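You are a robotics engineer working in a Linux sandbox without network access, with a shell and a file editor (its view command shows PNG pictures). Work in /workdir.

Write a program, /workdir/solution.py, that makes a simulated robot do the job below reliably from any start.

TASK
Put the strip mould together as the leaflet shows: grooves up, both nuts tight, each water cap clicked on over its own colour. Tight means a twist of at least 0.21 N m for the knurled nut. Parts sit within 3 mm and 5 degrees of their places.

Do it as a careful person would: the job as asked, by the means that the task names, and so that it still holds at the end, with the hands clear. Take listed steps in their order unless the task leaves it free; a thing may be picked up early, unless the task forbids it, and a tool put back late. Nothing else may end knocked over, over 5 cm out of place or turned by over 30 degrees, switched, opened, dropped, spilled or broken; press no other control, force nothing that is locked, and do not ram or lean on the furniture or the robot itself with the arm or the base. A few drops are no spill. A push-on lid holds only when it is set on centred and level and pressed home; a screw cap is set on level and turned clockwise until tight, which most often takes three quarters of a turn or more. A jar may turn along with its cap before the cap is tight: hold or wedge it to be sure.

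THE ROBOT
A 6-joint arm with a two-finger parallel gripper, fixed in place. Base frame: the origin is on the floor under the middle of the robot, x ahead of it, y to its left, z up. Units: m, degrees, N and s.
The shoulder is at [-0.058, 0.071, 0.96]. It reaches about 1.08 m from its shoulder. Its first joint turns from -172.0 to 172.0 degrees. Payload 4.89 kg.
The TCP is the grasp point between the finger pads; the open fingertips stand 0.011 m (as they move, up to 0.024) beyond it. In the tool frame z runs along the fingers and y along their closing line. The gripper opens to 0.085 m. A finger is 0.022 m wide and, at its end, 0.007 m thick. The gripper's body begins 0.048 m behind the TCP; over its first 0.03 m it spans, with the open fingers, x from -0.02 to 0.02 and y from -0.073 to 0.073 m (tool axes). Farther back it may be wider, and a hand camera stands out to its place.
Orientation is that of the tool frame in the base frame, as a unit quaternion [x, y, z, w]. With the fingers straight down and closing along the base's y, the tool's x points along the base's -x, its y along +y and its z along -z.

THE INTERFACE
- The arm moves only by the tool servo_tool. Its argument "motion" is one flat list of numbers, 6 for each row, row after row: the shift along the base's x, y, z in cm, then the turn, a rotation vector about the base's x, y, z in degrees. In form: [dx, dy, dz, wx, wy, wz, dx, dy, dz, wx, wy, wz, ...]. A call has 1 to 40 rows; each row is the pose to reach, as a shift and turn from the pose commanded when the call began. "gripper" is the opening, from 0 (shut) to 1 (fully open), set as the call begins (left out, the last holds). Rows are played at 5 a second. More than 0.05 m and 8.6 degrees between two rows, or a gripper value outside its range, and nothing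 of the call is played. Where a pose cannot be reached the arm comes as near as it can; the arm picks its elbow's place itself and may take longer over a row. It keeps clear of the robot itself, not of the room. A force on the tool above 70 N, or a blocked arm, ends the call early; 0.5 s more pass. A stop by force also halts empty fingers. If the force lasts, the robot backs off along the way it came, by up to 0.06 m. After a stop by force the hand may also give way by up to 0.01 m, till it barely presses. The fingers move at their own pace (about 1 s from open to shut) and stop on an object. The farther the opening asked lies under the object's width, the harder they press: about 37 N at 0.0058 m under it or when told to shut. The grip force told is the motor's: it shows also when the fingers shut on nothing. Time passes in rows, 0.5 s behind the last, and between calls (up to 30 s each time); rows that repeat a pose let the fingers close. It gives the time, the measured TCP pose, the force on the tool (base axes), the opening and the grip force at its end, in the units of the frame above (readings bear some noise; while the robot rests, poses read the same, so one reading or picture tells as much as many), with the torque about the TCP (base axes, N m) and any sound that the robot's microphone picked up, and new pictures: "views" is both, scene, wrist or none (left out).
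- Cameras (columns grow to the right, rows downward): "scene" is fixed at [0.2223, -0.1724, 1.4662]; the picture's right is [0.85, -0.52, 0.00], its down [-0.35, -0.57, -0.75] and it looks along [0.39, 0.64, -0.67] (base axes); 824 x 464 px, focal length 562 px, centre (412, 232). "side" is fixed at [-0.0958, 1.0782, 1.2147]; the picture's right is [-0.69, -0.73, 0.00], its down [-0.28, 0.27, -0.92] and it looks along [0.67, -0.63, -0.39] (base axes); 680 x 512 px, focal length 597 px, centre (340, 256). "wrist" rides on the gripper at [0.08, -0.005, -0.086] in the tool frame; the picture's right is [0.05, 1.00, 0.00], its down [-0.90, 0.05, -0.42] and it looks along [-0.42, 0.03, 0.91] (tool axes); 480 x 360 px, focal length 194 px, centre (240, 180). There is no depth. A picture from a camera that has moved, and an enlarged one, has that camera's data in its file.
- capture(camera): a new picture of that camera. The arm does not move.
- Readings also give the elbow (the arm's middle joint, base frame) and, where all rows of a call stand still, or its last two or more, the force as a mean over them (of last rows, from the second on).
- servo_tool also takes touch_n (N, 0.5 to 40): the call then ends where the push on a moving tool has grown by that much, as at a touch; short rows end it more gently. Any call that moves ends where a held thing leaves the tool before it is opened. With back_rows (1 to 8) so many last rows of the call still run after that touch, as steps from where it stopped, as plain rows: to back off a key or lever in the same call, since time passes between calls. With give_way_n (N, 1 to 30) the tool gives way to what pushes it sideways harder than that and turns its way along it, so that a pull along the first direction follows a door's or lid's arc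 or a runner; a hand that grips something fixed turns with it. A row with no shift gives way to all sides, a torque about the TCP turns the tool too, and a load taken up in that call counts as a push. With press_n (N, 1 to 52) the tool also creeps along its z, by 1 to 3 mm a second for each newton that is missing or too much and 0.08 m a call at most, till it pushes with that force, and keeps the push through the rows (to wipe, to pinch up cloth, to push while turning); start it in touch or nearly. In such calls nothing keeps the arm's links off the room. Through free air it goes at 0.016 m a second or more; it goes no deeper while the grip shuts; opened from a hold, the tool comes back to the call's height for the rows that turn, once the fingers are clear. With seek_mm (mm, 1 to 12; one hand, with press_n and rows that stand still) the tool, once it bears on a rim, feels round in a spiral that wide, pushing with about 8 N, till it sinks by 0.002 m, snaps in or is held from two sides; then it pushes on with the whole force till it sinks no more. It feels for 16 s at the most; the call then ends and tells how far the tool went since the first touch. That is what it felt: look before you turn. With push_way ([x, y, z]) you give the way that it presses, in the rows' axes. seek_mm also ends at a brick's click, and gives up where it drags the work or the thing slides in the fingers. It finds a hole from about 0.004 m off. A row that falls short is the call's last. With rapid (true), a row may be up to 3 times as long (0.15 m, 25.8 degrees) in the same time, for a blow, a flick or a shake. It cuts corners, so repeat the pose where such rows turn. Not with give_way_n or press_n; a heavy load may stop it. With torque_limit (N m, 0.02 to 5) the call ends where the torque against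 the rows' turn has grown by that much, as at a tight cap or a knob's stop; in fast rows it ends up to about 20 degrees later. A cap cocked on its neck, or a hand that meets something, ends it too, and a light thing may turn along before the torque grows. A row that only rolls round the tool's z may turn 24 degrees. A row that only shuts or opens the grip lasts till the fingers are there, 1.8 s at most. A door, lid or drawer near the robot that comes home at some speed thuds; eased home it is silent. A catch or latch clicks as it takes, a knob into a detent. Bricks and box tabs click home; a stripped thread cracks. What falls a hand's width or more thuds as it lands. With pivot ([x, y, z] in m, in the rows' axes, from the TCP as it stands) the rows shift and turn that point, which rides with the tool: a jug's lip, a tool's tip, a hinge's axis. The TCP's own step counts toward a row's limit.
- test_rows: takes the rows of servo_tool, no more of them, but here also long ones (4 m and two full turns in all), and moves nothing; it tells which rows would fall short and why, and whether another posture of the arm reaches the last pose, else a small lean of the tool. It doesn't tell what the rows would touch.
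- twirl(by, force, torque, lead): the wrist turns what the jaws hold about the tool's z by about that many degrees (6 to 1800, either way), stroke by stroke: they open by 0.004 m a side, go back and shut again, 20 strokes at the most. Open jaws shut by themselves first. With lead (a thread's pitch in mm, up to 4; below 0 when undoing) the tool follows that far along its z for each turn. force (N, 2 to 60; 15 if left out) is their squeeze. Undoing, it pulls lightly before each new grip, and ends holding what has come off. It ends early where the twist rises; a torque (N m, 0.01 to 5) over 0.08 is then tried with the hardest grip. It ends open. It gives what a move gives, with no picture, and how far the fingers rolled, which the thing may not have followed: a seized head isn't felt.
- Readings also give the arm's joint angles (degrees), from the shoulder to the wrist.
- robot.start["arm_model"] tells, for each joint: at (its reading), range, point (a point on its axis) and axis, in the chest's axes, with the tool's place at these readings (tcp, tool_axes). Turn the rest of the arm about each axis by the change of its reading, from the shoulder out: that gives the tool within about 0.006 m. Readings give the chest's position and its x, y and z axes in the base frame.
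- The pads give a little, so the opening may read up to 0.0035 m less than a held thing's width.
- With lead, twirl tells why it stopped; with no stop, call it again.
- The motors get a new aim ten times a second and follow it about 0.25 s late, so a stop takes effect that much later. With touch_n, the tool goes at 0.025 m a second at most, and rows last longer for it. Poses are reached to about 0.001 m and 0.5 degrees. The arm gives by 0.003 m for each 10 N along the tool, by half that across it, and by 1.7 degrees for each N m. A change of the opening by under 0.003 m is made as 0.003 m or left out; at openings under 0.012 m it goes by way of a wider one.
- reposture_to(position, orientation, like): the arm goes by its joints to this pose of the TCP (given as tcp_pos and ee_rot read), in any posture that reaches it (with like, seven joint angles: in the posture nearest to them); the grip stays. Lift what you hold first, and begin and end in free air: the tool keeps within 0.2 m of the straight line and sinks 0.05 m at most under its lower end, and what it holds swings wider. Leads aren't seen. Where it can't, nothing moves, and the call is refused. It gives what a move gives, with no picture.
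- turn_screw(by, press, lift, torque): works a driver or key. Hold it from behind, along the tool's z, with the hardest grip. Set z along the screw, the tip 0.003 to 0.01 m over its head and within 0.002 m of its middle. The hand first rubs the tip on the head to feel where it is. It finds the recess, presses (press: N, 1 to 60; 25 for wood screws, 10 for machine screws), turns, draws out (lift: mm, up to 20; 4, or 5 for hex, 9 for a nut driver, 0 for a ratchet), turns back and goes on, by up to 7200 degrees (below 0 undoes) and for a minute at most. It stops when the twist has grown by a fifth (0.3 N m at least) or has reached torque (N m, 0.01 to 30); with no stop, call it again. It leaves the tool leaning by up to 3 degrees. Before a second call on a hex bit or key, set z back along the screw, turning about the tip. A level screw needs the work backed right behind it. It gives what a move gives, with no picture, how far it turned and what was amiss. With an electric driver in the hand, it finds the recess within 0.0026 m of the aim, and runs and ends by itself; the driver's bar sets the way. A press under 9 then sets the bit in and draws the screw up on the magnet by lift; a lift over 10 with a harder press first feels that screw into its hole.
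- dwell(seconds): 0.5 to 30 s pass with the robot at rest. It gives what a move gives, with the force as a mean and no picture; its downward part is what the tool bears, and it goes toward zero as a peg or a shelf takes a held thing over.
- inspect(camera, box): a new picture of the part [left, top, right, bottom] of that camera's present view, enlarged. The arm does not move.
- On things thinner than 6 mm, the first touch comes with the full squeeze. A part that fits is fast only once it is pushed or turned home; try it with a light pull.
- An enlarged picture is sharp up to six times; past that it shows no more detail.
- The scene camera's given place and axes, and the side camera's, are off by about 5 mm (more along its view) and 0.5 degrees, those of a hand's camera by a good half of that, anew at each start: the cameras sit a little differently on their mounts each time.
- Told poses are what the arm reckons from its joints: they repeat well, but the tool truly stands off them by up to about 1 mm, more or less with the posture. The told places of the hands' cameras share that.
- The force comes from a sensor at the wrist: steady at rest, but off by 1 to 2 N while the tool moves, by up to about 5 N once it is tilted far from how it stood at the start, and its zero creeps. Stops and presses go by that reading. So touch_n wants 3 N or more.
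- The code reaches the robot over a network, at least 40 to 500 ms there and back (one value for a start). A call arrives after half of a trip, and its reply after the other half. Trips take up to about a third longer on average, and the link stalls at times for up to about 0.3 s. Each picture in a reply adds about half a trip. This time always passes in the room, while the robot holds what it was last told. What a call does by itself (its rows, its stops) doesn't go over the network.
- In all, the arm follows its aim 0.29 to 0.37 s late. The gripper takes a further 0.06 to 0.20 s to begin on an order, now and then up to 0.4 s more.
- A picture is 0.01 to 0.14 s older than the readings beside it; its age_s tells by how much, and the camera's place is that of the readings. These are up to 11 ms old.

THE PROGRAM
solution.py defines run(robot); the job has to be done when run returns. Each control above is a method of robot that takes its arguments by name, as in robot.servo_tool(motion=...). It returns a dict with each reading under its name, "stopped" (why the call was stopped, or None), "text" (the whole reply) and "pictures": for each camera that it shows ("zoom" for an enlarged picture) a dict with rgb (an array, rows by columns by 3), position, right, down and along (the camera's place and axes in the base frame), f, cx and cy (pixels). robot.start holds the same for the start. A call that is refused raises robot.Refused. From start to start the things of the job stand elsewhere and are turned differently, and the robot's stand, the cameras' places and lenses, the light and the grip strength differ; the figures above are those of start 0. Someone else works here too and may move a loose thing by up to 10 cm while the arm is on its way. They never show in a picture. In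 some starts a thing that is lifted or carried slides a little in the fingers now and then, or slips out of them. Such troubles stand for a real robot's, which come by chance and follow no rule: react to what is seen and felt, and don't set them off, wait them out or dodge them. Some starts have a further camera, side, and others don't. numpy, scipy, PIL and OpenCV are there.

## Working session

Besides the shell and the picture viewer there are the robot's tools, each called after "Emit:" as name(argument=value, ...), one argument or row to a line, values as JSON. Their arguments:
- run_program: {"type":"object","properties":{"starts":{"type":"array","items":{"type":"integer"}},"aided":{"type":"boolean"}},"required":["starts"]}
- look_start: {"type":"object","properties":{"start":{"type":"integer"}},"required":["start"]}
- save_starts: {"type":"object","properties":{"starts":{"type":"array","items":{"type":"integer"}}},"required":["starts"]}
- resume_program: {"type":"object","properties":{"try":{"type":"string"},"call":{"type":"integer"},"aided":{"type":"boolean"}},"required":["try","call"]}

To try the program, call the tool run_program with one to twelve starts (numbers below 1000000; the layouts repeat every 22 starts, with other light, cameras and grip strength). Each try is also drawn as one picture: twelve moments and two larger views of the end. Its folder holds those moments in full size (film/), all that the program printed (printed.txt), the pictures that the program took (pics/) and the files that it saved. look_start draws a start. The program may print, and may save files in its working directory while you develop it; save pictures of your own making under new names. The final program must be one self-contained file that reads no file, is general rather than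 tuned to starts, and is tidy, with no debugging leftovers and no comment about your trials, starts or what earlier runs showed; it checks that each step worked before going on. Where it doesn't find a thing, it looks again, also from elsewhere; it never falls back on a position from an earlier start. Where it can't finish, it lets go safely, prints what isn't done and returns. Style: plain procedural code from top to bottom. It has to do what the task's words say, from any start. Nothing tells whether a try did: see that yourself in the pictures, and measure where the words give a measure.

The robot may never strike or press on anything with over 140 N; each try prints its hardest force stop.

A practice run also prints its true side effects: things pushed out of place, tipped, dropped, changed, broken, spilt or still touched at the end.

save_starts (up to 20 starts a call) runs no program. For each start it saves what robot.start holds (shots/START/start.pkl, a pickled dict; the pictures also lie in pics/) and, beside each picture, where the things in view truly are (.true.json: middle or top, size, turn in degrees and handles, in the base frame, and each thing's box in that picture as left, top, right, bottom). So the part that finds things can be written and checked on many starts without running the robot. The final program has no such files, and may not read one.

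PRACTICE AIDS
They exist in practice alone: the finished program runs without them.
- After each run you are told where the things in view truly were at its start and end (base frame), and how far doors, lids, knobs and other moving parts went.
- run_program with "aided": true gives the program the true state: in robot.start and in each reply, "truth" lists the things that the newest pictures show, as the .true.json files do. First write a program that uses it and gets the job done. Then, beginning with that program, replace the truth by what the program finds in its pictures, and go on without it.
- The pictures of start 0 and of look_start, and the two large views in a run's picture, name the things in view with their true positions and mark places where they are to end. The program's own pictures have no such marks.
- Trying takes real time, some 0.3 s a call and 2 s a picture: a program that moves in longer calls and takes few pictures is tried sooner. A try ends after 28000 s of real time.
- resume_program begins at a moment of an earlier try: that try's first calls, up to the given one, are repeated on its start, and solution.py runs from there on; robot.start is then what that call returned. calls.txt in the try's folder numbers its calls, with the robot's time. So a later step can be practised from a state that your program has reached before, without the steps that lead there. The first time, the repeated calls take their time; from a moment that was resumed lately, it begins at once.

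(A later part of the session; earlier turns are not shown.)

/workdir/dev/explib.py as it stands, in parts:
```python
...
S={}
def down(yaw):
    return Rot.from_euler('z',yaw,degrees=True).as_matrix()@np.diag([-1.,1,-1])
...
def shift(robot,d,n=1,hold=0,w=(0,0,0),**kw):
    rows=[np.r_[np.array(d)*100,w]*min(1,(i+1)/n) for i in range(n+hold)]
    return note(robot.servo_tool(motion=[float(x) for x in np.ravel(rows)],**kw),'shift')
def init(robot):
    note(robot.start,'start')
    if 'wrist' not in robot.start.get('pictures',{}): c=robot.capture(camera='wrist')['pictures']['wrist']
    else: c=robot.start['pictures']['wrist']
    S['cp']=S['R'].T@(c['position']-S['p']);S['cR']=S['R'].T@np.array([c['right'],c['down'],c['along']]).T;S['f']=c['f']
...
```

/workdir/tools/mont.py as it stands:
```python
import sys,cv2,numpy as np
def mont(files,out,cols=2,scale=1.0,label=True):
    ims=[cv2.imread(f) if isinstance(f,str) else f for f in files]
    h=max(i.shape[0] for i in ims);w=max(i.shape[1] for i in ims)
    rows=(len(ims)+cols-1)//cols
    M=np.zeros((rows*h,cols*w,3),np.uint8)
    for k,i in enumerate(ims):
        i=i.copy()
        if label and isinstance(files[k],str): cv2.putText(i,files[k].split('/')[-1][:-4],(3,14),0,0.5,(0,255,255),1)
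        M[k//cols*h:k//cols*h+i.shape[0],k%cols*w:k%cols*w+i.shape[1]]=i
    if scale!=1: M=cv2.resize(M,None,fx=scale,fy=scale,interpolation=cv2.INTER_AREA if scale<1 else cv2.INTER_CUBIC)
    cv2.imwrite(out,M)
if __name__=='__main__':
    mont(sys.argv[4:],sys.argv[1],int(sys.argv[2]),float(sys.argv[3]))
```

```bash
cd /workdir; head -42 runs/004_start0/printed.txt | cut -c1-200; P=runs/004_start0/pics; ls $P | grep png | tr '\n' ' '; python3 tools/mont.py pics/a.png 3 1 $P/00[1-9]_zoom.png $P/01[0-2]_zoom.png;  python3 tools/mont.py pics/b.png 3 1 $P/01[3-9]_zoom.png; python3 tools/mont.py pics/c.png 3 0.7 $P/02[0-9]_zoom.png $P/03*_zoom.png; python3 -c "
import pickle
L=pickle.load(open('runs/004_start0/log.pkl','rb'))
print({k:v for k,v in L[1][1].items() if k!='truth'})
"
```

```text
aim [0.7065 0.5603 0.9698]
go t 3.8 p [0.706, 0.56, 0.9692] q [-0.079, 0.997, -0.001, 0.0] F [0.0, -0.2, 0.3] T [0.02, 0.01, 0.01] w 0.0851 0.1 None ['mean force: [0.12, -0.04, 0.68]', "joints allow a turn about the tool's z of
dwell t 5.4 p [0.7059, 0.5601, 0.9693] q [-0.079, 0.997, -0.001, 0.0] F [0.0, -0.3, 0.5] T [0.04, 0.01, 0.01] w 0.0851 0.1 None ['mean force: [-0.06, -0.18, 0.37]']
again t 6.8 p [0.7073, 0.5603, 0.9703] q [-0.079, 0.997, -0.001, 0.0] F [0.1, 0.2, 0.3] T [-0.03, 0.02, 0.0] w 0.0851 0.1 None ['mean force: [0.0, 0.06, 0.46]', "joints allow a turn about the tool's z
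again t 8.3 p [0.7061, 0.5608, 0.9703] q [-0.079, 0.997, -0.001, 0.0] F [0.1, -0.4, 0.3] T [0.06, 0.02, -0.01] w 0.0851 0.0 None ['mean force: [0.01, -0.23, 0.4]', "joints allow a turn about the tool'
again t 9.7 p [0.7073, 0.5602, 0.9694] q [-0.079, 0.997, 0.003, 0.002] F [0.2, -0.1, 0.4] T [0.0, 0.03, 0.0] w 0.0851 0.1 None ['mean force: [0.27, -0.03, 0.5]', "joints allow a turn about the tool's 
small t 11.1 p [0.7073, 0.5602, 0.9694] q [-0.079, 0.997, 0.002, 0.003] F [0.3, 0.0, 0.5] T [-0.02, 0.05, 0.0] w 0.0851 0.1 None ['mean force: [0.27, -0.06, 0.58]', "joints allow a turn about the tool
small t 12.6 p [0.7072, 0.5602, 0.9694] q [-0.079, 0.997, 0.002, 0.003] F [0.2, 0.0, 0.6] T [-0.01, 0.04, 0.0] w 0.0851 0.0 None ['mean force: [0.25, -0.05, 0.6]', "joints allow a turn about the tool'
small t 14.0 p [0.7072, 0.5602, 0.9694] q [-0.079, 0.997, 0.003, 0.002] F [0.2, -0.1, 0.6] T [0.0, 0.04, 0.0] w 0.0851 0.1 None ['mean force: [0.27, -0.06, 0.61]', "joints allow a turn about the tool'
small t 15.4 p [0.7073, 0.5602, 0.9694] q [-0.079, 0.997, 0.002, 0.003] F [0.2, -0.1, 0.8] T [-0.01, 0.04, 0.0] w 0.0851 0.1 None ['mean force: [0.27, -0.04, 0.63]', "joints allow a turn about the too
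small t 16.8 p [0.7072, 0.5602, 0.9694] q [-0.079, 0.997, 0.002, 0.003] F [0.2, -0.1, 0.6] T [0.0, 0.04, 0.0] w 0.0851 0.1 None ['mean force: [0.25, 0.0, 0.62]', "joints allow a turn about the tool's 
small t 18.2 p [0.7073, 0.5602, 0.9694] q [-0.079, 0.997, 0.002, 0.003] F [0.3, 0.0, 0.5] T [-0.02, 0.05, 0.0] w 0.0851 0.1 None ['mean force: [0.25, 0.02, 0.61]', "joints allow a turn about the tool'
small t 19.7 p [0.7072, 0.5602, 0.9694] q [-0.079, 0.997, 0.002, 0.003] F [0.2, -0.1, 0.6] T [0.01, 0.04, 0.0] w 0.0851 0.0 None ['mean force: [0.3, 0.0, 0.59]', "joints allow a turn about the tool's 
small t 21.1 p [0.7073, 0.5602, 0.9694] q [-0.079, 0.997, 0.002, 0.003] F [0.5, -0.1, 0.7] T [-0.01, 0.07, 0.01] w 0.0851 0.0 None ['mean force: [0.31, -0.01, 0.59]', "joints allow a turn about the to
small t 22.1 p [0.7073, 0.5602, 0.9694] q [-0.079, 0.997, 0.002, 0.003] F [0.5, 0.0, 0.5] T [-0.03, 0.08, 0.0] w 0.0851 0.0 None ["joints allow a turn about the tool's z of: [150.0, -190.0]"]
small t 23.1 p [0.7073, 0.5602, 0.9694] q [-0.079, 0.997, 0.002, 0.003] F [0.3, -0.1, 0.5] T [0.0, 0.05, 0.0] w 0.0851 0.0 None ["joints allow a turn about the tool's z of: [150.0, -190.0]"]
small t 24.2 p [0.7061, 0.561, 0.9696] q [-0.079, 0.997, 0.003, 0.002] F [0.3, 0.0, 0.3] T [-0.01, 0.06, 0.01] w 0.0851 0.2 None ["joints allow a turn about the tool's z of: [150.0, -190.0]"]
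real 9.754682064056396
real 10.585888147354126
aim [0.7082 0.677  0.8898]
go t 26.2 p [0.7066, 0.6288, 0.9215] q [-0.079, 0.997, 0.002, 0.003] F [0.3, 0.2, 0.5] T [-0.01, 0.06, 0.01] w 0.0851 0.1 None ['out of reach, approached as far as the arm can: row 3 (row 3: joint 3 a
aim [0.72   0.603  0.8898]
go t 28.0 p [0.7202, 0.6027, 0.8902] q [-0.077, 0.997, 0.002, -0.002] F [-0.1, -0.3, 0.7] T [0.04, 0.01, 0.01] w 0.0851 0.0 None ['mean force: [0.3, -0.06, 0.38]', "joints allow a turn about the tool'
aim [0.7325 0.5239 0.8898]
go t 29.8 p [0.7319, 0.5243, 0.8898] q [-0.076, 0.997, -0.003, 0.001] F [0.4, -0.1, 0.9] T [0.02, 0.09, 0.0] w 0.0851 0.1 None ['mean force: [0.53, -0.48, 0.4]', "joints allow a turn about the tool's 
aim [0.7442 0.4499 0.8898]
go t 31.7 p [0.745, 0.4503, 0.8895] q [-0.08, 0.997, 0.001, -0.002] F [0.8, 0.5, 0.5] T [-0.07, 0.12, 0.01] w 0.0851 0.1 None ['mean force: [0.56, -0.04, 0.51]', "joints allow a turn about the tool's 
aim [0.5755 0.4455 0.9018]
go t 35.5 p [0.5756, 0.4452, 0.9019] q [0.643, 0.765, 0.001, 0.003] F [0.5, -0.1, 0.3] T [0.02, 0.09, -0.01] w 0.0851 0.1 None ['mean force: [0.42, -0.06, 0.23]', "joints allow a turn about the tool's
aim [0.6348 0.5401 0.9018]
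go t 39.8 p [0.6347, 0.5399, 0.9016] q [-0.08, 0.997, -0.003, 0.0] F [0.3, 0.1, 0.2] T [-0.03, 0.04, 0.01] w 0.0851 0.0 None ['mean force: [0.32, 0.2, 0.34]', "joints allow a turn about the tool's z o
aim [0.5453 0.6018 0.9018]
go t 43.9 p [0.5451, 0.6013, 0.9025] q [0.737, -0.676, 0.002, -0.001] F [0.3, 0.3, 0.6] T [-0.02, 0.03, -0.01] w 0.0851 0.0 None ['mean force: [0.23, 0.24, 0.47]', "joints allow a turn about the tool'
aim [0.4196 0.2258 0.8298]
go t 48.2 p [0.4197, 0.2265, 0.8294] q [0.0, 1.0, 0.004, 0.0] F [0.4, 0.5, 0.6] T [-0.07, 0.08, 0.0] w 0.0851 0.0 None ['mean force: [0.12, -0.16, 0.39]', "joints allow a turn about the tool's z of: [
aim [0.4276 0.1568 0.8308]
go t 50.0 p [0.4274, 0.1568, 0.8303] q [-0.001, 1.0, -0.002, 0.002] F [0.5, 0.3, 0.2] T [-0.04, 0.09, 0.0] w 0.0851 0.0 None ['mean force: [0.33, -0.58, 0.39]', "joints allow a turn about the tool's z
aim [0.4286 0.4308 0.8268]
go t 52.8 p [0.4289, 0.4306, 0.8274] q [0.0, 1.0, 0.001, -0.001] F [0.1, -0.4, 0.4] T [0.06, 0.02, 0.01] w 0.0851 0.0 None ['mean force: [0.31, 0.38, 0.47]', "joints allow a turn about the tool's z of
aim [0.3766 0.5198 0.8288]
go t 54.9 p [0.3762, 0.5197, 0.8286] q [0.0, 1.0, 0.001, -0.001] F [0.6, 0.2, 0.2] T [-0.02, 0.09, 0.0] w 0.0851 0.2 None ['mean force: [0.04, 0.56, 0.52]', "joints allow a turn about the tool's z of:
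aim [0.5206 0.1578 0.8308]
000_scene.png 000_side.png 000_wrist.png 021_zoom.png 022_zoom.png 024_zoom.png 027_zoom.png 029_zoom.png 031_zoom.png 034_zoom.png 035_zoom.png 036_zoom.png 038_zoom.png 039_zoom.png 040_zoom.png 043_zoom.png 044_zoom.png 045_zoom.png 047_zoom.png 050_zoom.png 052_zoom.png 054_zoom.png 057_zoom.png 060_zoom.png 062_zoom.png 066_zoom.png 067_zoom.png 068_zoom.png 070_zoom.png 071_zoom.png 072_zoom.png 074_zoom.png 075_zoom.png 076_zoom.png 079_zoom.png 080_zoom.png 081_zoom.png {'stopped': None, 'text': "clock: 3.8\ntcp_pos: [0.706, 0.56, 0.9692]\nee_rot: [-0.079, 0.997, -0.001, 0.0]\nwrist_force: [0.0, -0.2, 0.3]\nmean force: [0.12, -0.04, 0.68]\ntorque: [0.02, 0.01, 0.01]\nwidth: 0.0851\ngrip_force: 0.1\njoint angles: [31.9, 56.1, 0.0, 31.8, 87.8, 90.1, 22.8]\nelbow: [0.356, 0.193, 1.1971]\njoints allow a turn about the tool's z of: [150.0, -190.0]\nchest position: [-0.0001, -0.0002, 0.96]\nchest axes: [[1.0, 0.0, 0.0], [0.0, 1.0, 0.0], [0.0, 0.0, 1.0]]", 'clock': 3.8, 'tcp_pos': [0.706, 0.56, 0.9692], 'ee_rot': [-0.079, 0.997, -0.001, 0.0], 'wrist_force': [0.0, -0.2, 0.3], 'mean force': [0.12, -0.04, 0.68], 'torque': [0.02, 0.01, 0.01], 'width': 0.0851, 'grip_force': 0.1, 'joint angles': [31.9, 56.1, 0.0, 31.8, 87.8, 90.1, 22.8], 'elbow': [0.356, 0.193, 1.1971], "joints allow a turn about the tool's z of": [150.0, -190.0], 'chest position': [-0.0001, -0.0002, 0.96], 'chest axes': [[1.0, 0.0, 0.0], [0.0, 1.0, 0.0], [0.0, 0.0, 1.0]]}[ WARN:0@0.008] global loadsave.cpp:275 findDecoder imread_('runs/004_start0/pics/00[1-9]_zoom.png'): can't open/read file: check file path/integrity
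[ WARN:0@0.008] global loadsave.cpp:275 findDecoder imread_('runs/004_start0/pics/01[0-2]_zoom.png'): can't open/read file: check file path/integrity
Traceback (most recent call last):
  File "/workdir/tools/mont.py", line 14, in <module>
    mont(sys.argv[4:],sys.argv[1],int(sys.argv[2]),float(sys.argv[3]))
    ~~~~^^^^^^^^^^^^^^^^^^^^^^^^^^^^^^^^^^^^^^^^^^^^^^^^^^^^^^^^^^^^^^
  File "/workdir/tools/mont.py", line 4, in mont
    h=max(i.shape[0] for i in ims);w=max(i.shape[1] for i in ims)
  File "/workdir/tools/mont.py", line 4, in <genexpr>
    h=max(i.shape[0] for i in ims);w=max(i.shape[1] for i in ims)
          ^^^^^^^
AttributeError: 'NoneType' object has no attribute 'shape'
[ WARN:0@0.006] global loadsave.cpp:275 findDecoder imread_('runs/004_start0/pics/01[3-9]_zoom.png'): can't open/read file: check file path/integrity
Traceback (most recent call last):
  File "/workdir/tools/mont.py", line 14, in <module>
    mont(sys.argv[4:],sys.argv[1],int(sys.argv[2]),float(sys.argv[3]))
    ~~~~^^^^^^^^^^^^^^^^^^^^^^^^^^^^^^^^^^^^^^^^^^^^^^^^^^^^^^^^^^^^^^
  File "/workdir/tools/mont.py", line 4, in mont
    h=max(i.shape[0] for i in ims);w=max(i.shape[1] for i in ims)
  File "/workdir/tools/mont.py", line 4, in <genexpr>
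    h=max(i.shape[0] for i in ims);w=max(i.shape[1] for i in ims)
          ^^^^^^^
AttributeError: 'NoneType' object has no attribute 'shape'
```

View /workdir/pics/a.png

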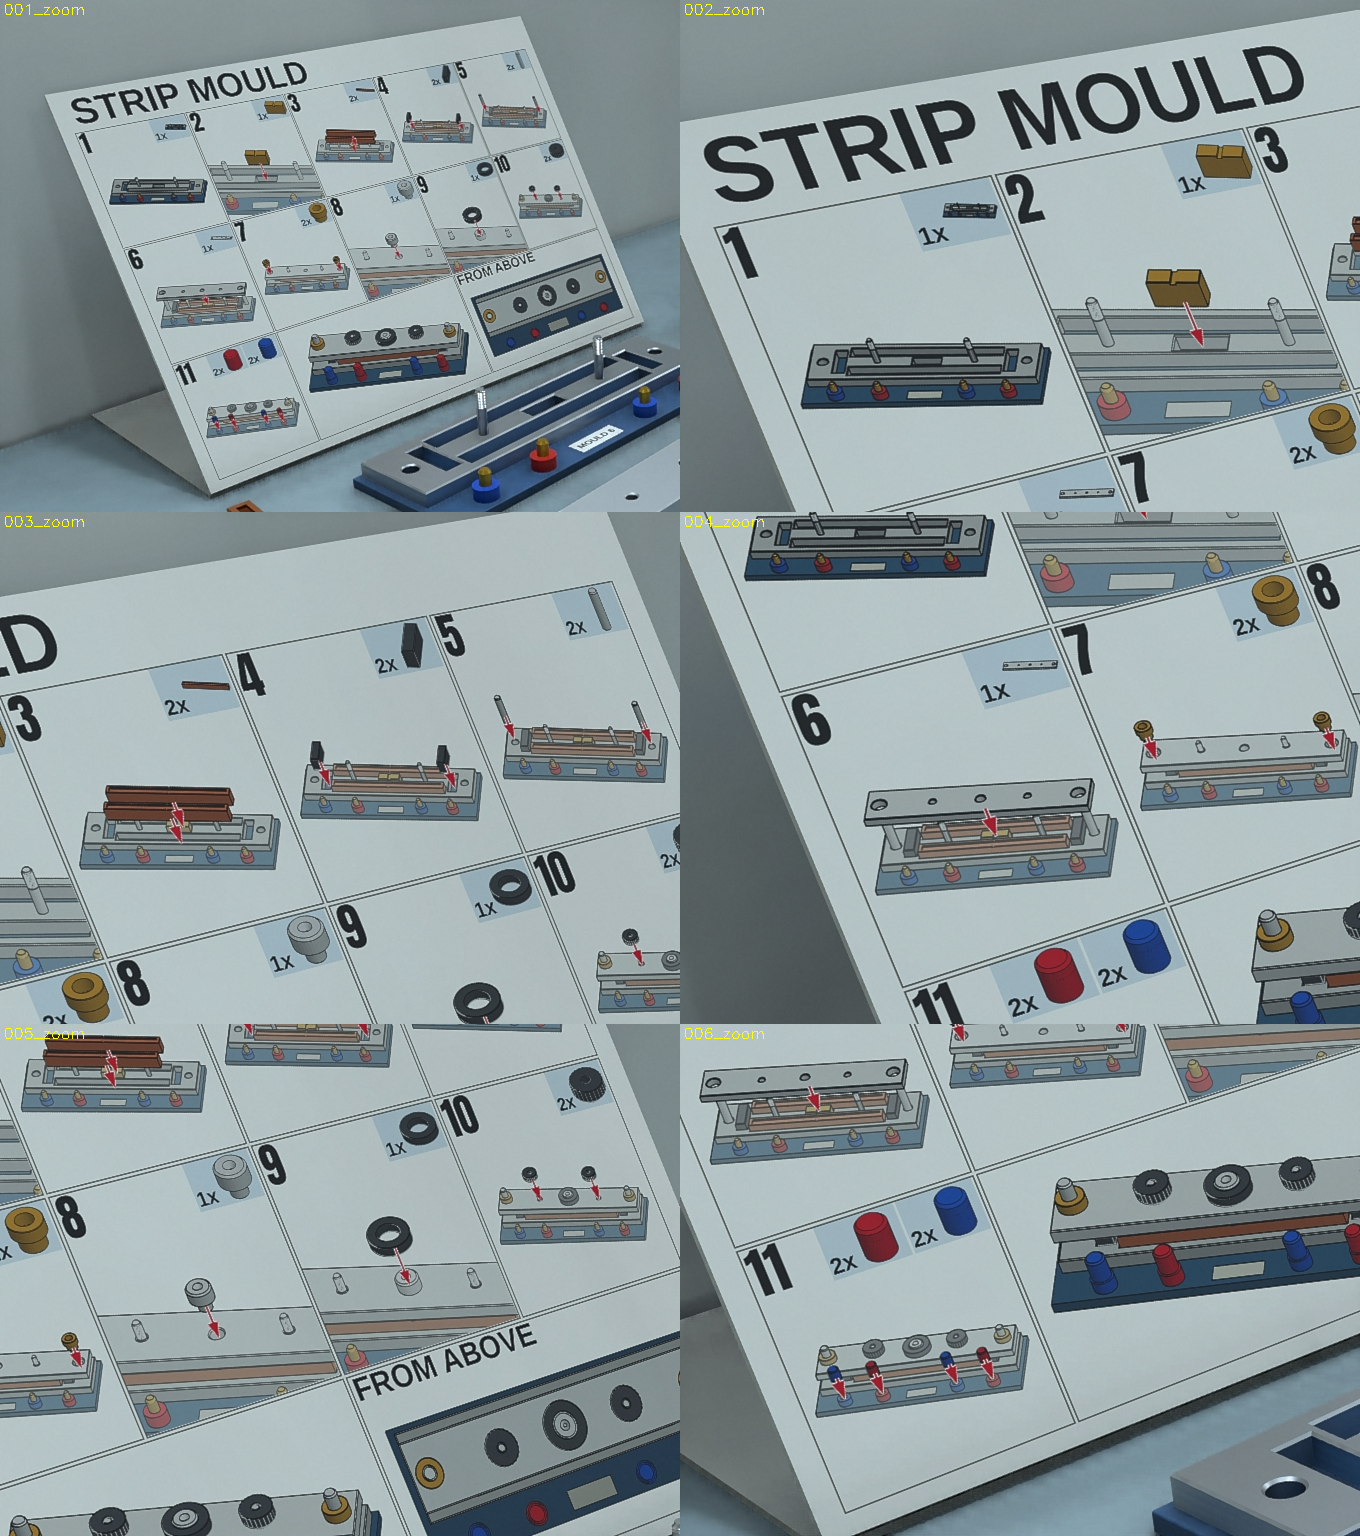

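View /workdir/pics/b.png

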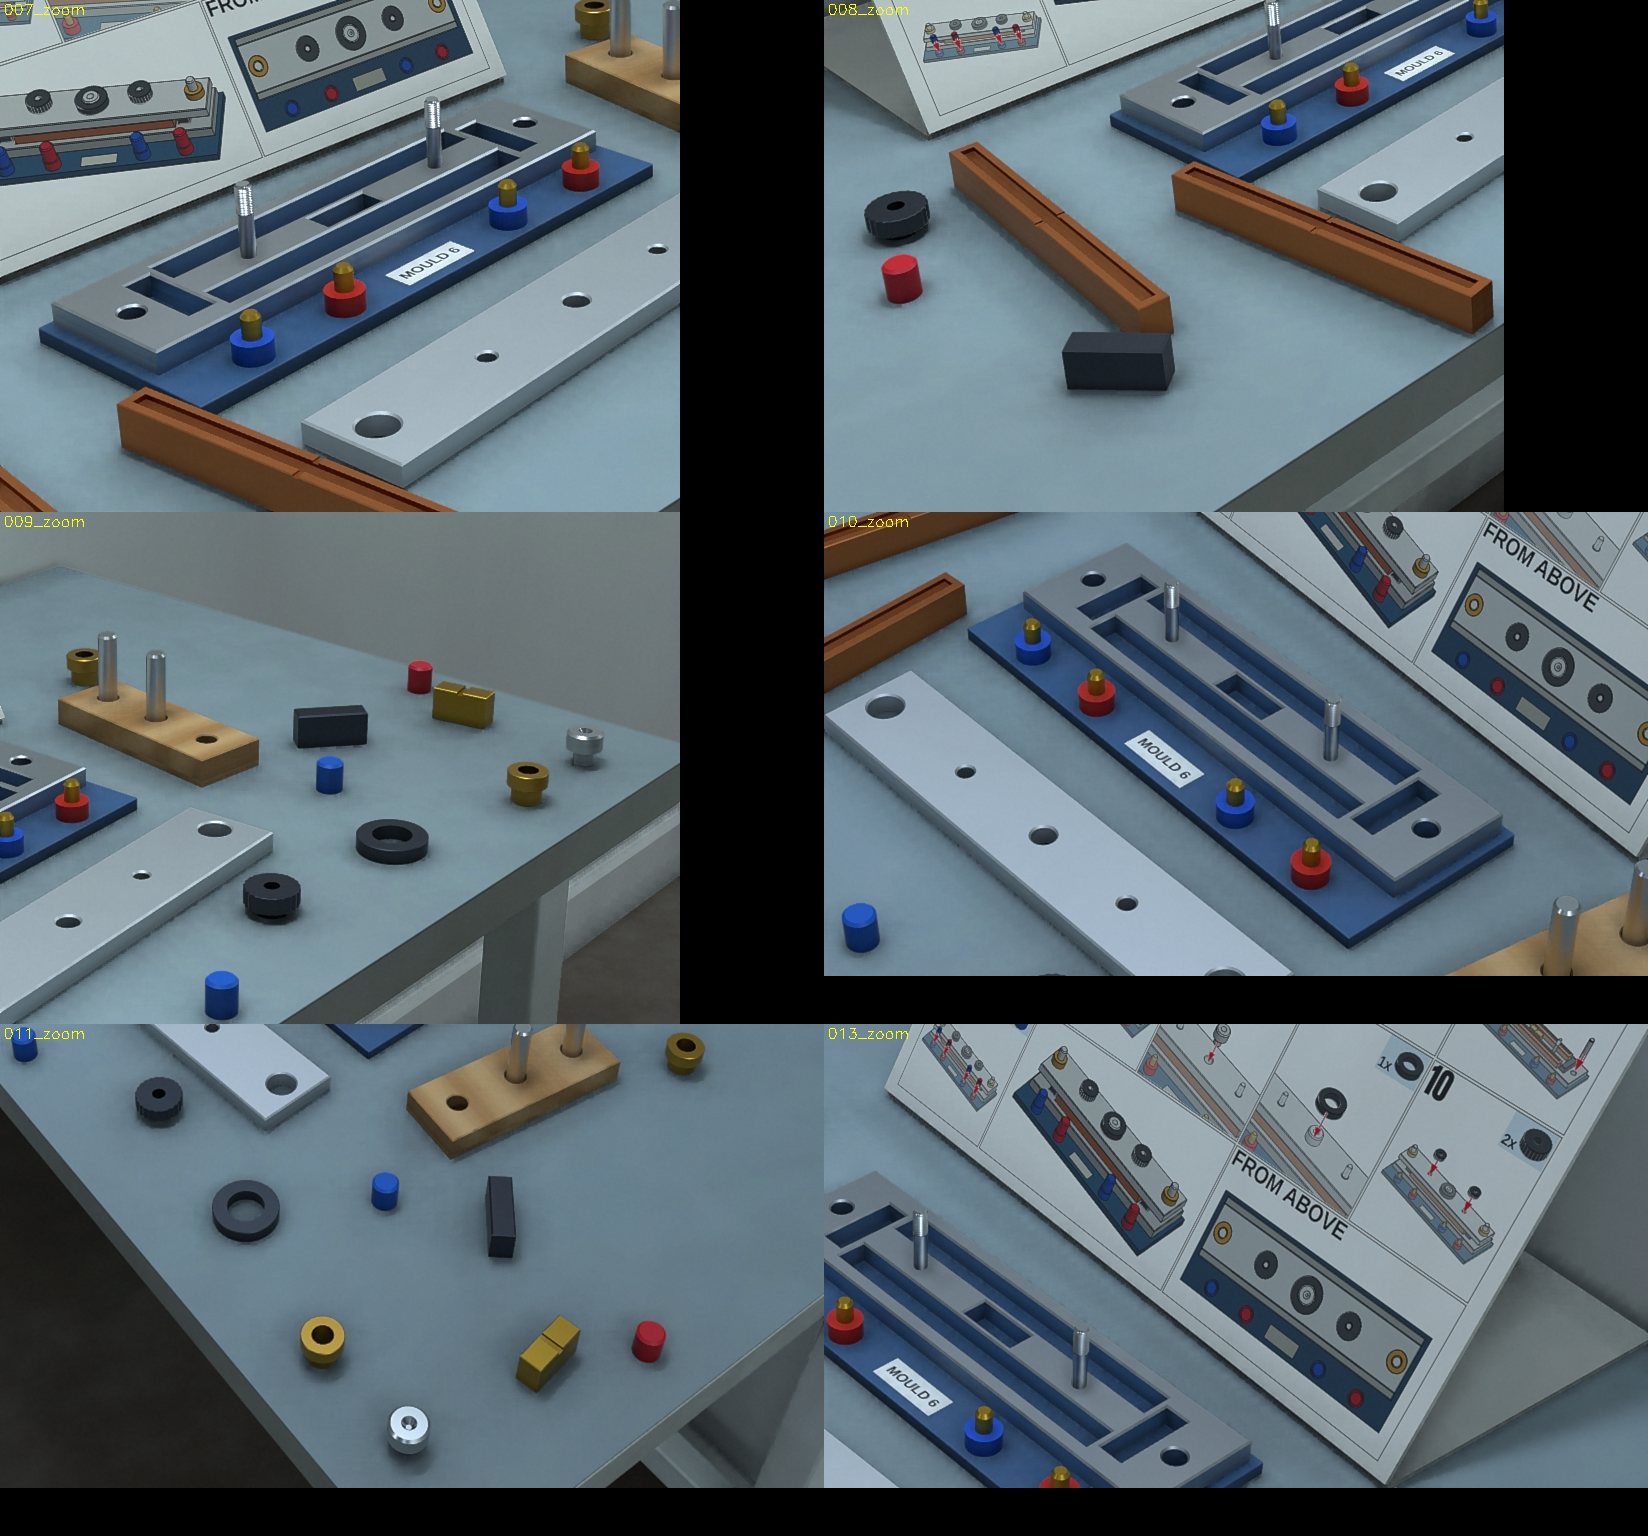

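View /workdir/pics/c.png

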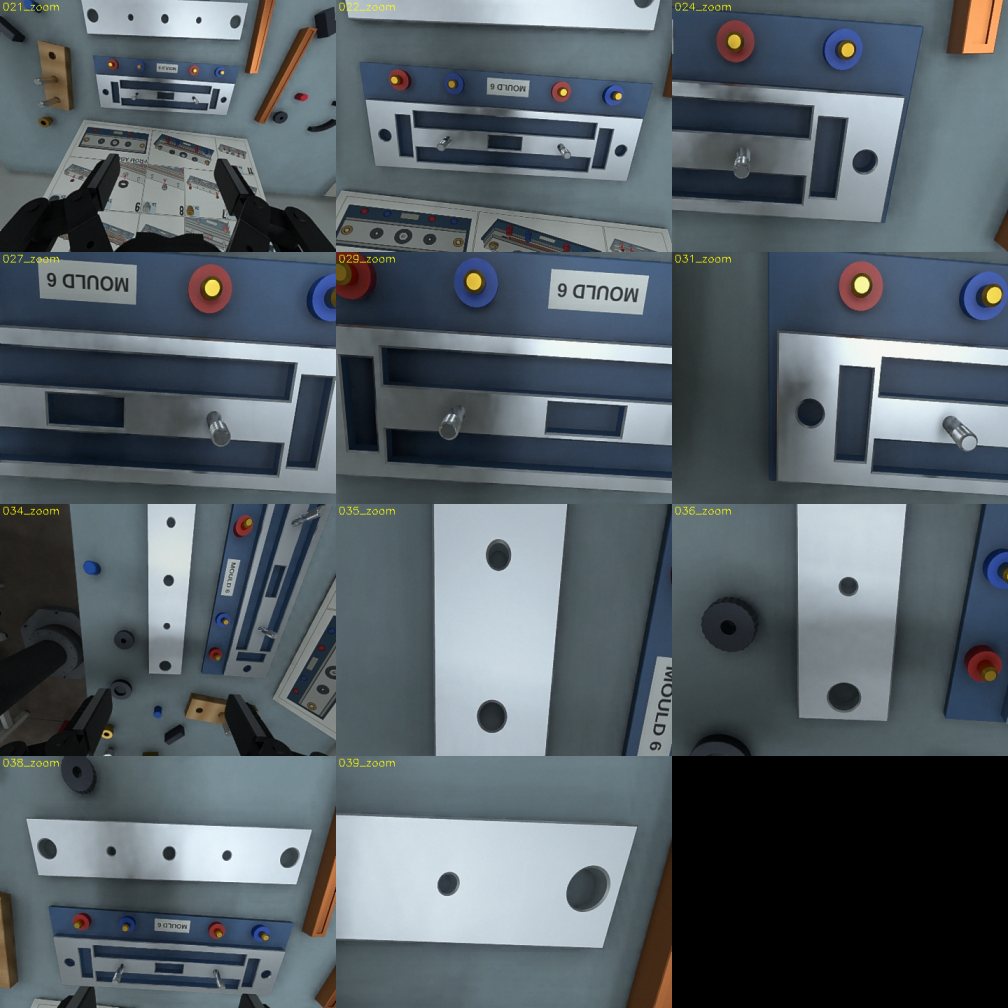

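```bash
cd /workdir && P=runs/004_start0/pics; grep -o "out of reach.*" runs/004_start0/printed.txt; python3 tools/mont.py pics/a.png 3 1 $P/047_zoom.png $P/05*_zoom.png $P/06[02]_zoom.png $P/066_zoom.png $P/079_zoom.png;  python3 tools/mont.py pics/b.png 3 0.7 $P/06[7]_zoom.png $P/07[15]_zoom.png $P/080_zoom.png $P/068_zoom.png $P/081_zoom.png
```

```text
out of reach, approached as far as the arm can: row 3 (row 3: joint 3 at its end (1 is at the shoulder); short by 0.023 m and 0.0 degrees)', "joints allow a turn about the tool's z of: [140.0, -200.0]"]
```

View /workdir/pics/a.png

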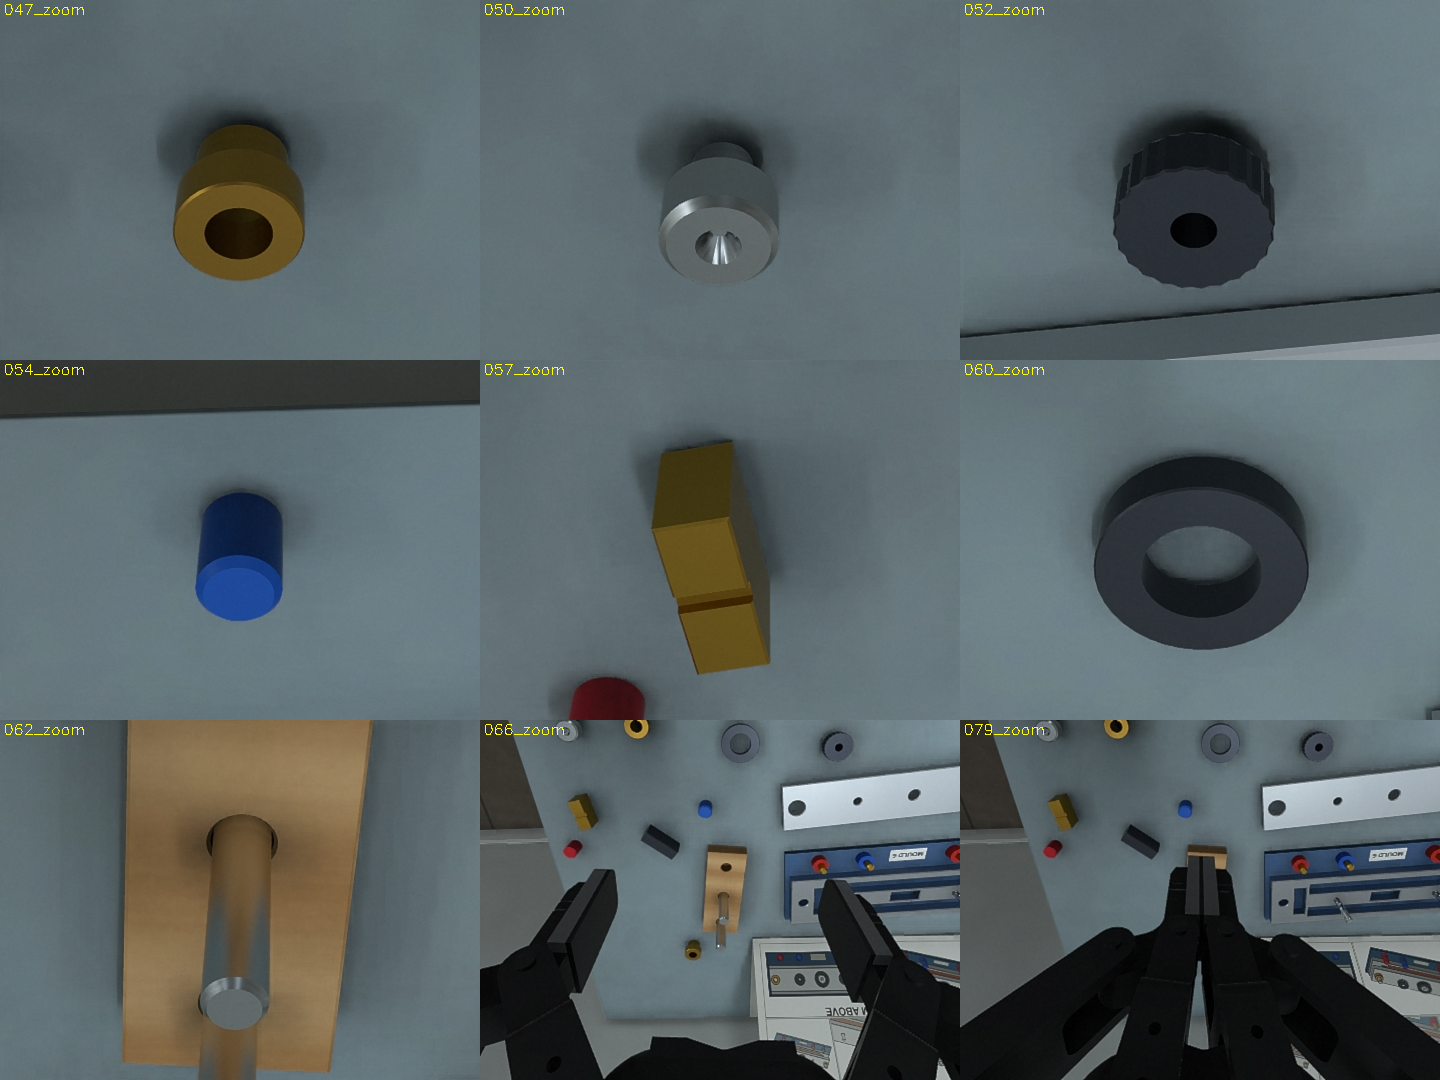

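View /workdir/pics/b.png

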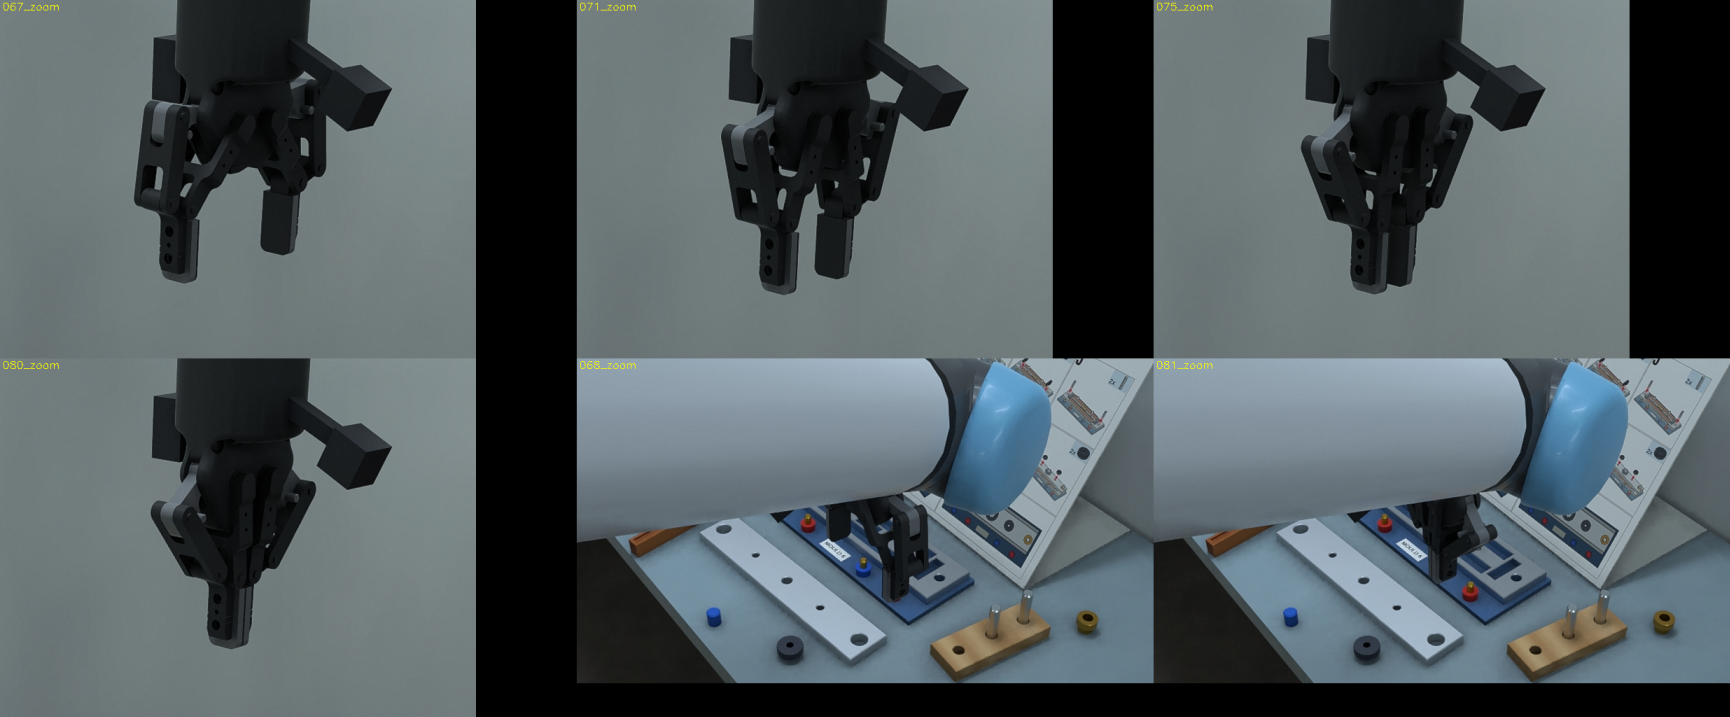

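```bash
cd /workdir && cat > tools/util.py <<'E'
import json,cv2,numpy as np,glob,pickle
def loadpic(path):
    path=path.replace('.png','').replace('.json','')
    c=json.load(open(path+'.json'))
    c={k:(np.array(v) if isinstance(v,list) else v) for k,v in c.items()}
    c['rgb']=cv2.imread(path+'.png')[:,:,::-1].copy()
    return c
def proj(c,X):
    v=(np.asarray(X)-c['position'])@np.array([c['right'],c['down'],c['along']]).T
    return np.stack([c['cx']+c['f']*v[...,0]/v[...,2],c['cy']+c['f']*v[...,1]/v[...,2]],-1)
def rect(c,O,yaw,xr,yr,res=0.25):
    ex=np.array([np.cos(np.radians(yaw)),np.sin(np.radians(yaw)),0]);ey=np.array([-ex[1],ex[0],0])
    xs=np.arange(xr[0],xr[1],res);ys=np.arange(yr[1],yr[0],-res)
    X=np.array(O)+xs[None,:,None]*ex*1e-3+ys[:,None,None]*ey*1e-3
    uv=(proj(c,X)-0.5).astype(np.float32)
    im=cv2.remap(c['rgb'],uv[...,0],uv[...,1],cv2.INTER_CUBIC)[:,:,::-1].copy()
    for x in range(int(np.ceil(xr[0]/10))*10,xr[1],10):
        u=int((x-xr[0])/res);cv2.line(im,(u,0),(u,8),(0,255,255));cv2.putText(im,str(x),(u-10,20),0,0.35,(0,255,255))
        for y in range(int(np.ceil(yr[0]/10))*10,yr[1],10):
            v=int((yr[1]-y)/res);cv2.circle(im,(u,v),1,(0,255,0),-1);cv2.putText(im,str(y),(0,v),0,0.35,(0,255,255))
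    return im
E
python3 -c "
import sys;sys.path.insert(0,'tools')
from util import *
P='runs/004_start0/pics/'
a=rect(loadpic(P+'022_zoom'),[0.678,0.551,0.756],-81,(-165,165),(-65,65),0.22)
b=rect(loadpic(P+'029_zoom'),[0.678,0.551,0.756],-81,(-165,165),(-65,65),0.22)
c=rect(loadpic(P+'024_zoom'),[0.678,0.551,0.756],-81,(-165,165),(-65,65),0.22)
b[:,:560]=c[:,:560]
d=rect(loadpic(P+'038_zoom'),[0.557,0.523,0.748],-79,(-165,165),(-40,40),0.22)
cv2.imwrite('pics/a.png',np.vstack([a,b,d]))
"
```

```text
(no output)
```

View /workdir/pics/a.png

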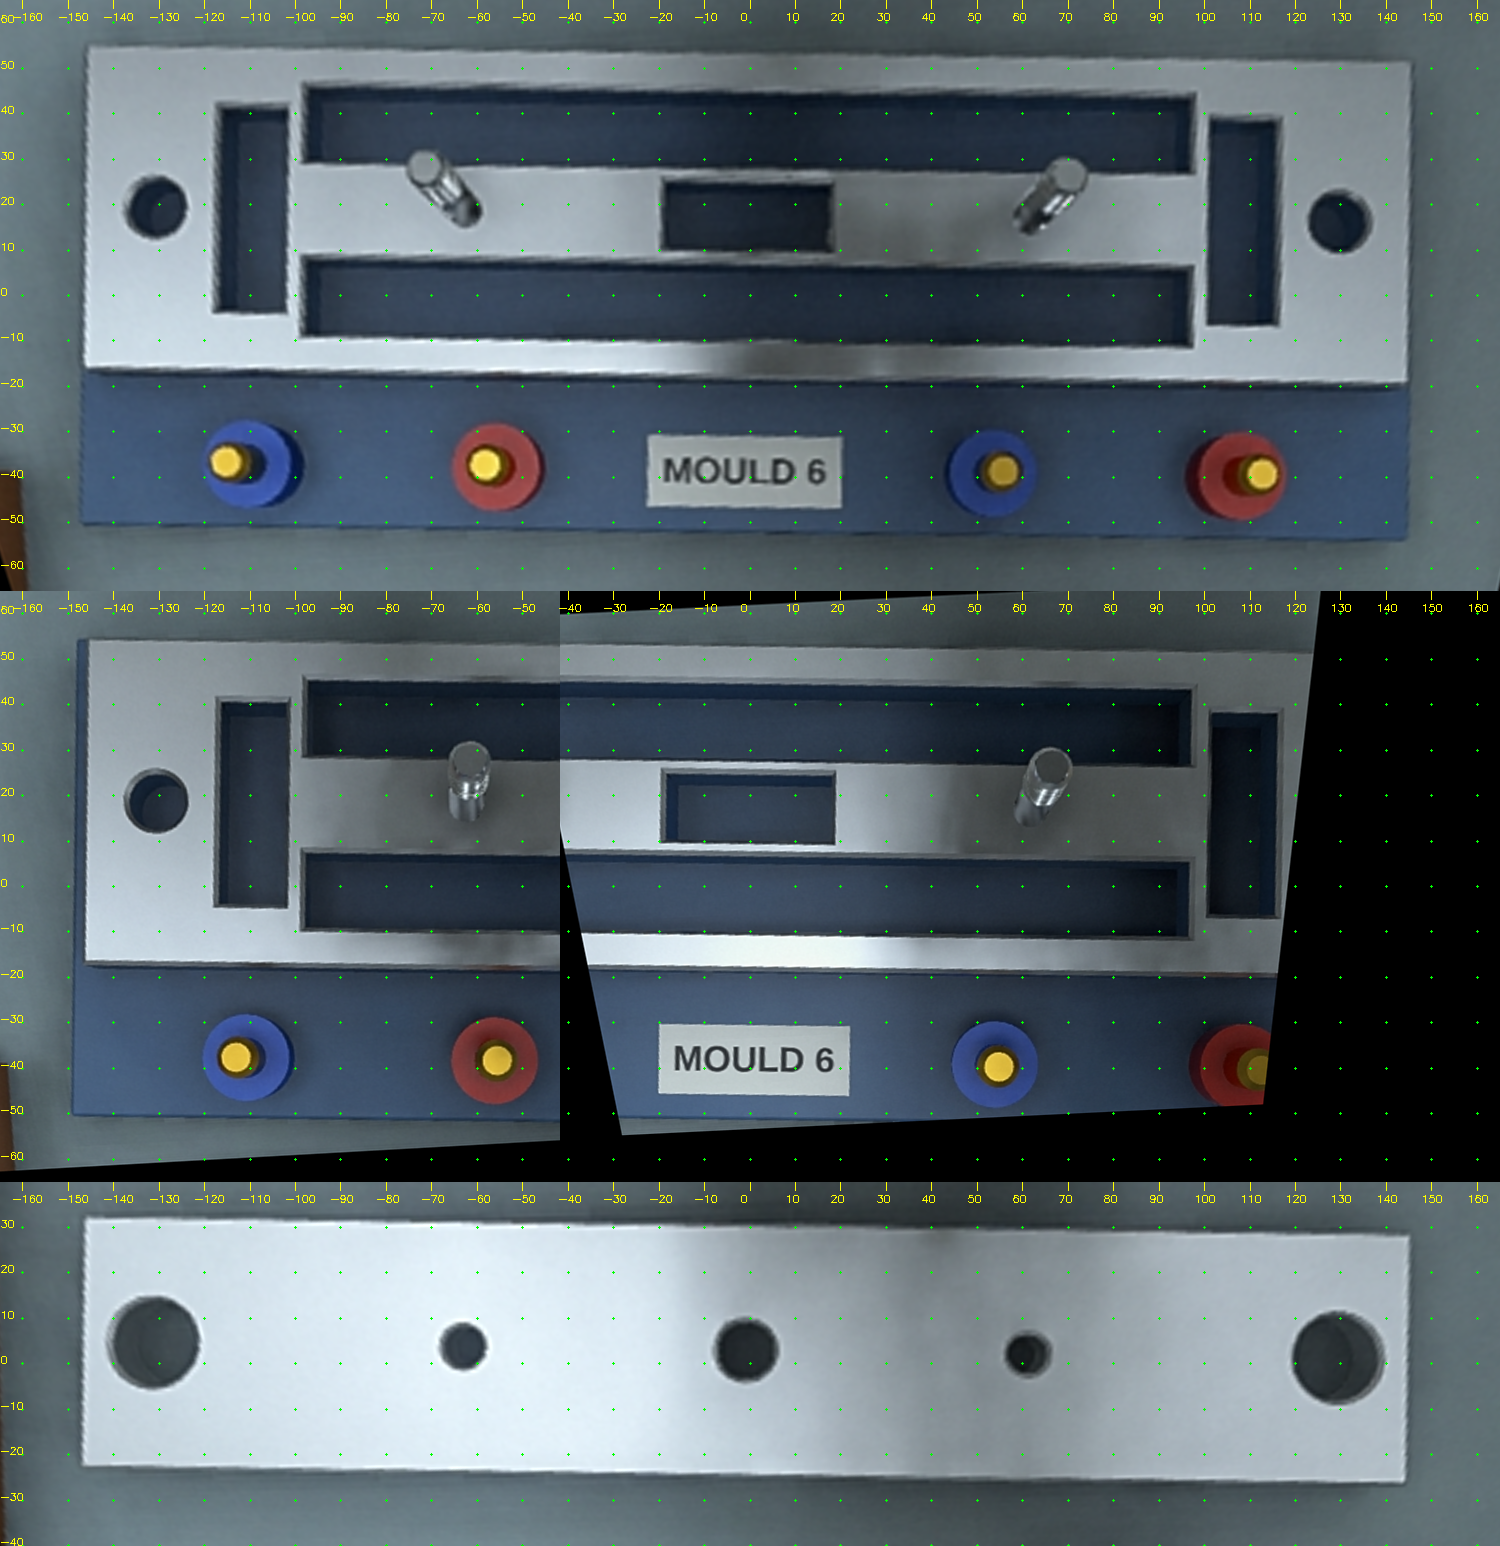

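```bash
cd /workdir && cat > dev/e2.py <<'E'
def run(robot):
    init(robot)
    cmd=S['p'].copy()
    def sh(tag,d,**kw):
        nonlocal cmd
        r=shift(robot,d,**kw);cmd=cmd+np.array(d)
        e=Rot.from_matrix(S['R']@down(0).T).as_rotvec(degrees=True)
        print(tag,((S['p']-cmd)*1000).round(1),e.round(2),r['clock'],r['wrist_force'],r['stopped'] or '',S['p'][2])
        return r
    sh('go',np.array([0.56,0.30,0.85])-cmd,n=12,hold=2,gripper=0)
    for i in range(6): sh('z5',[0,0,-0.005])
    for i in range(8): sh('z1',[0,0,-0.001])
    for i in range(8): sh('z.3',[0,0,-0.0003])
    for i in range(6): sh('updown',[0,0,0.005*(-1)**i])
    for i in range(6): sh('updown slow',[0,0,0.005*(-1)**i],n=20)
    for i in range(6): sh('updown touch',[0,0,0.005*(-1)**i],n=3,touch_n=4)
    for i in range(6): sh('updown give',[0,0,0.005*(-1)**i],n=3,give_way_n=4)
    for i in range(3): sh('zero',[0,0,0])
    r=sh('touch',[0,0,-0.07],n=35,touch_n=4);print(r['text'])
    cmd=S['p'].copy()
    for i in range(2): sh('zero',[0,0,0])
    for i in range(4): sh('dn',[0,0,-0.001],hold=2)
    for i in range(6): sh('up',[0,0,0.002],hold=2)
    r=sh('press',[0,0,0],n=10,press_n=5);print(r['text'])
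    cmd=S['p'].copy()
    for i in range(2): sh('zero',[0,0,0])
    for i in range(3): sh('up',[0,0,0.003],hold=2)
    for g in (0.18,0.35,0.55,0.75,1):
        sh('g',[0,0,0.008],gripper=g,hold=3)
        r=sh('press',[0,0,0],n=15,press_n=3);print(r['width'],r['mean force'])
    sh('up',[0,0,0.1],n=5)
    r=robot.test_rows(motion=[30,0,0,0,0,0,50,0,0,0,0,0]);print({k:v for k,v in r.items() if k!='truth'})
    r=robot.test_rows(motion=[3,0,0,0,0,0,5,0,0,0,0,0]);print({k:v for k,v in r.items() if k!='truth'})
E
cat dev/explib.py dev/e2.py > solution.py
```

```text
(no output)
```

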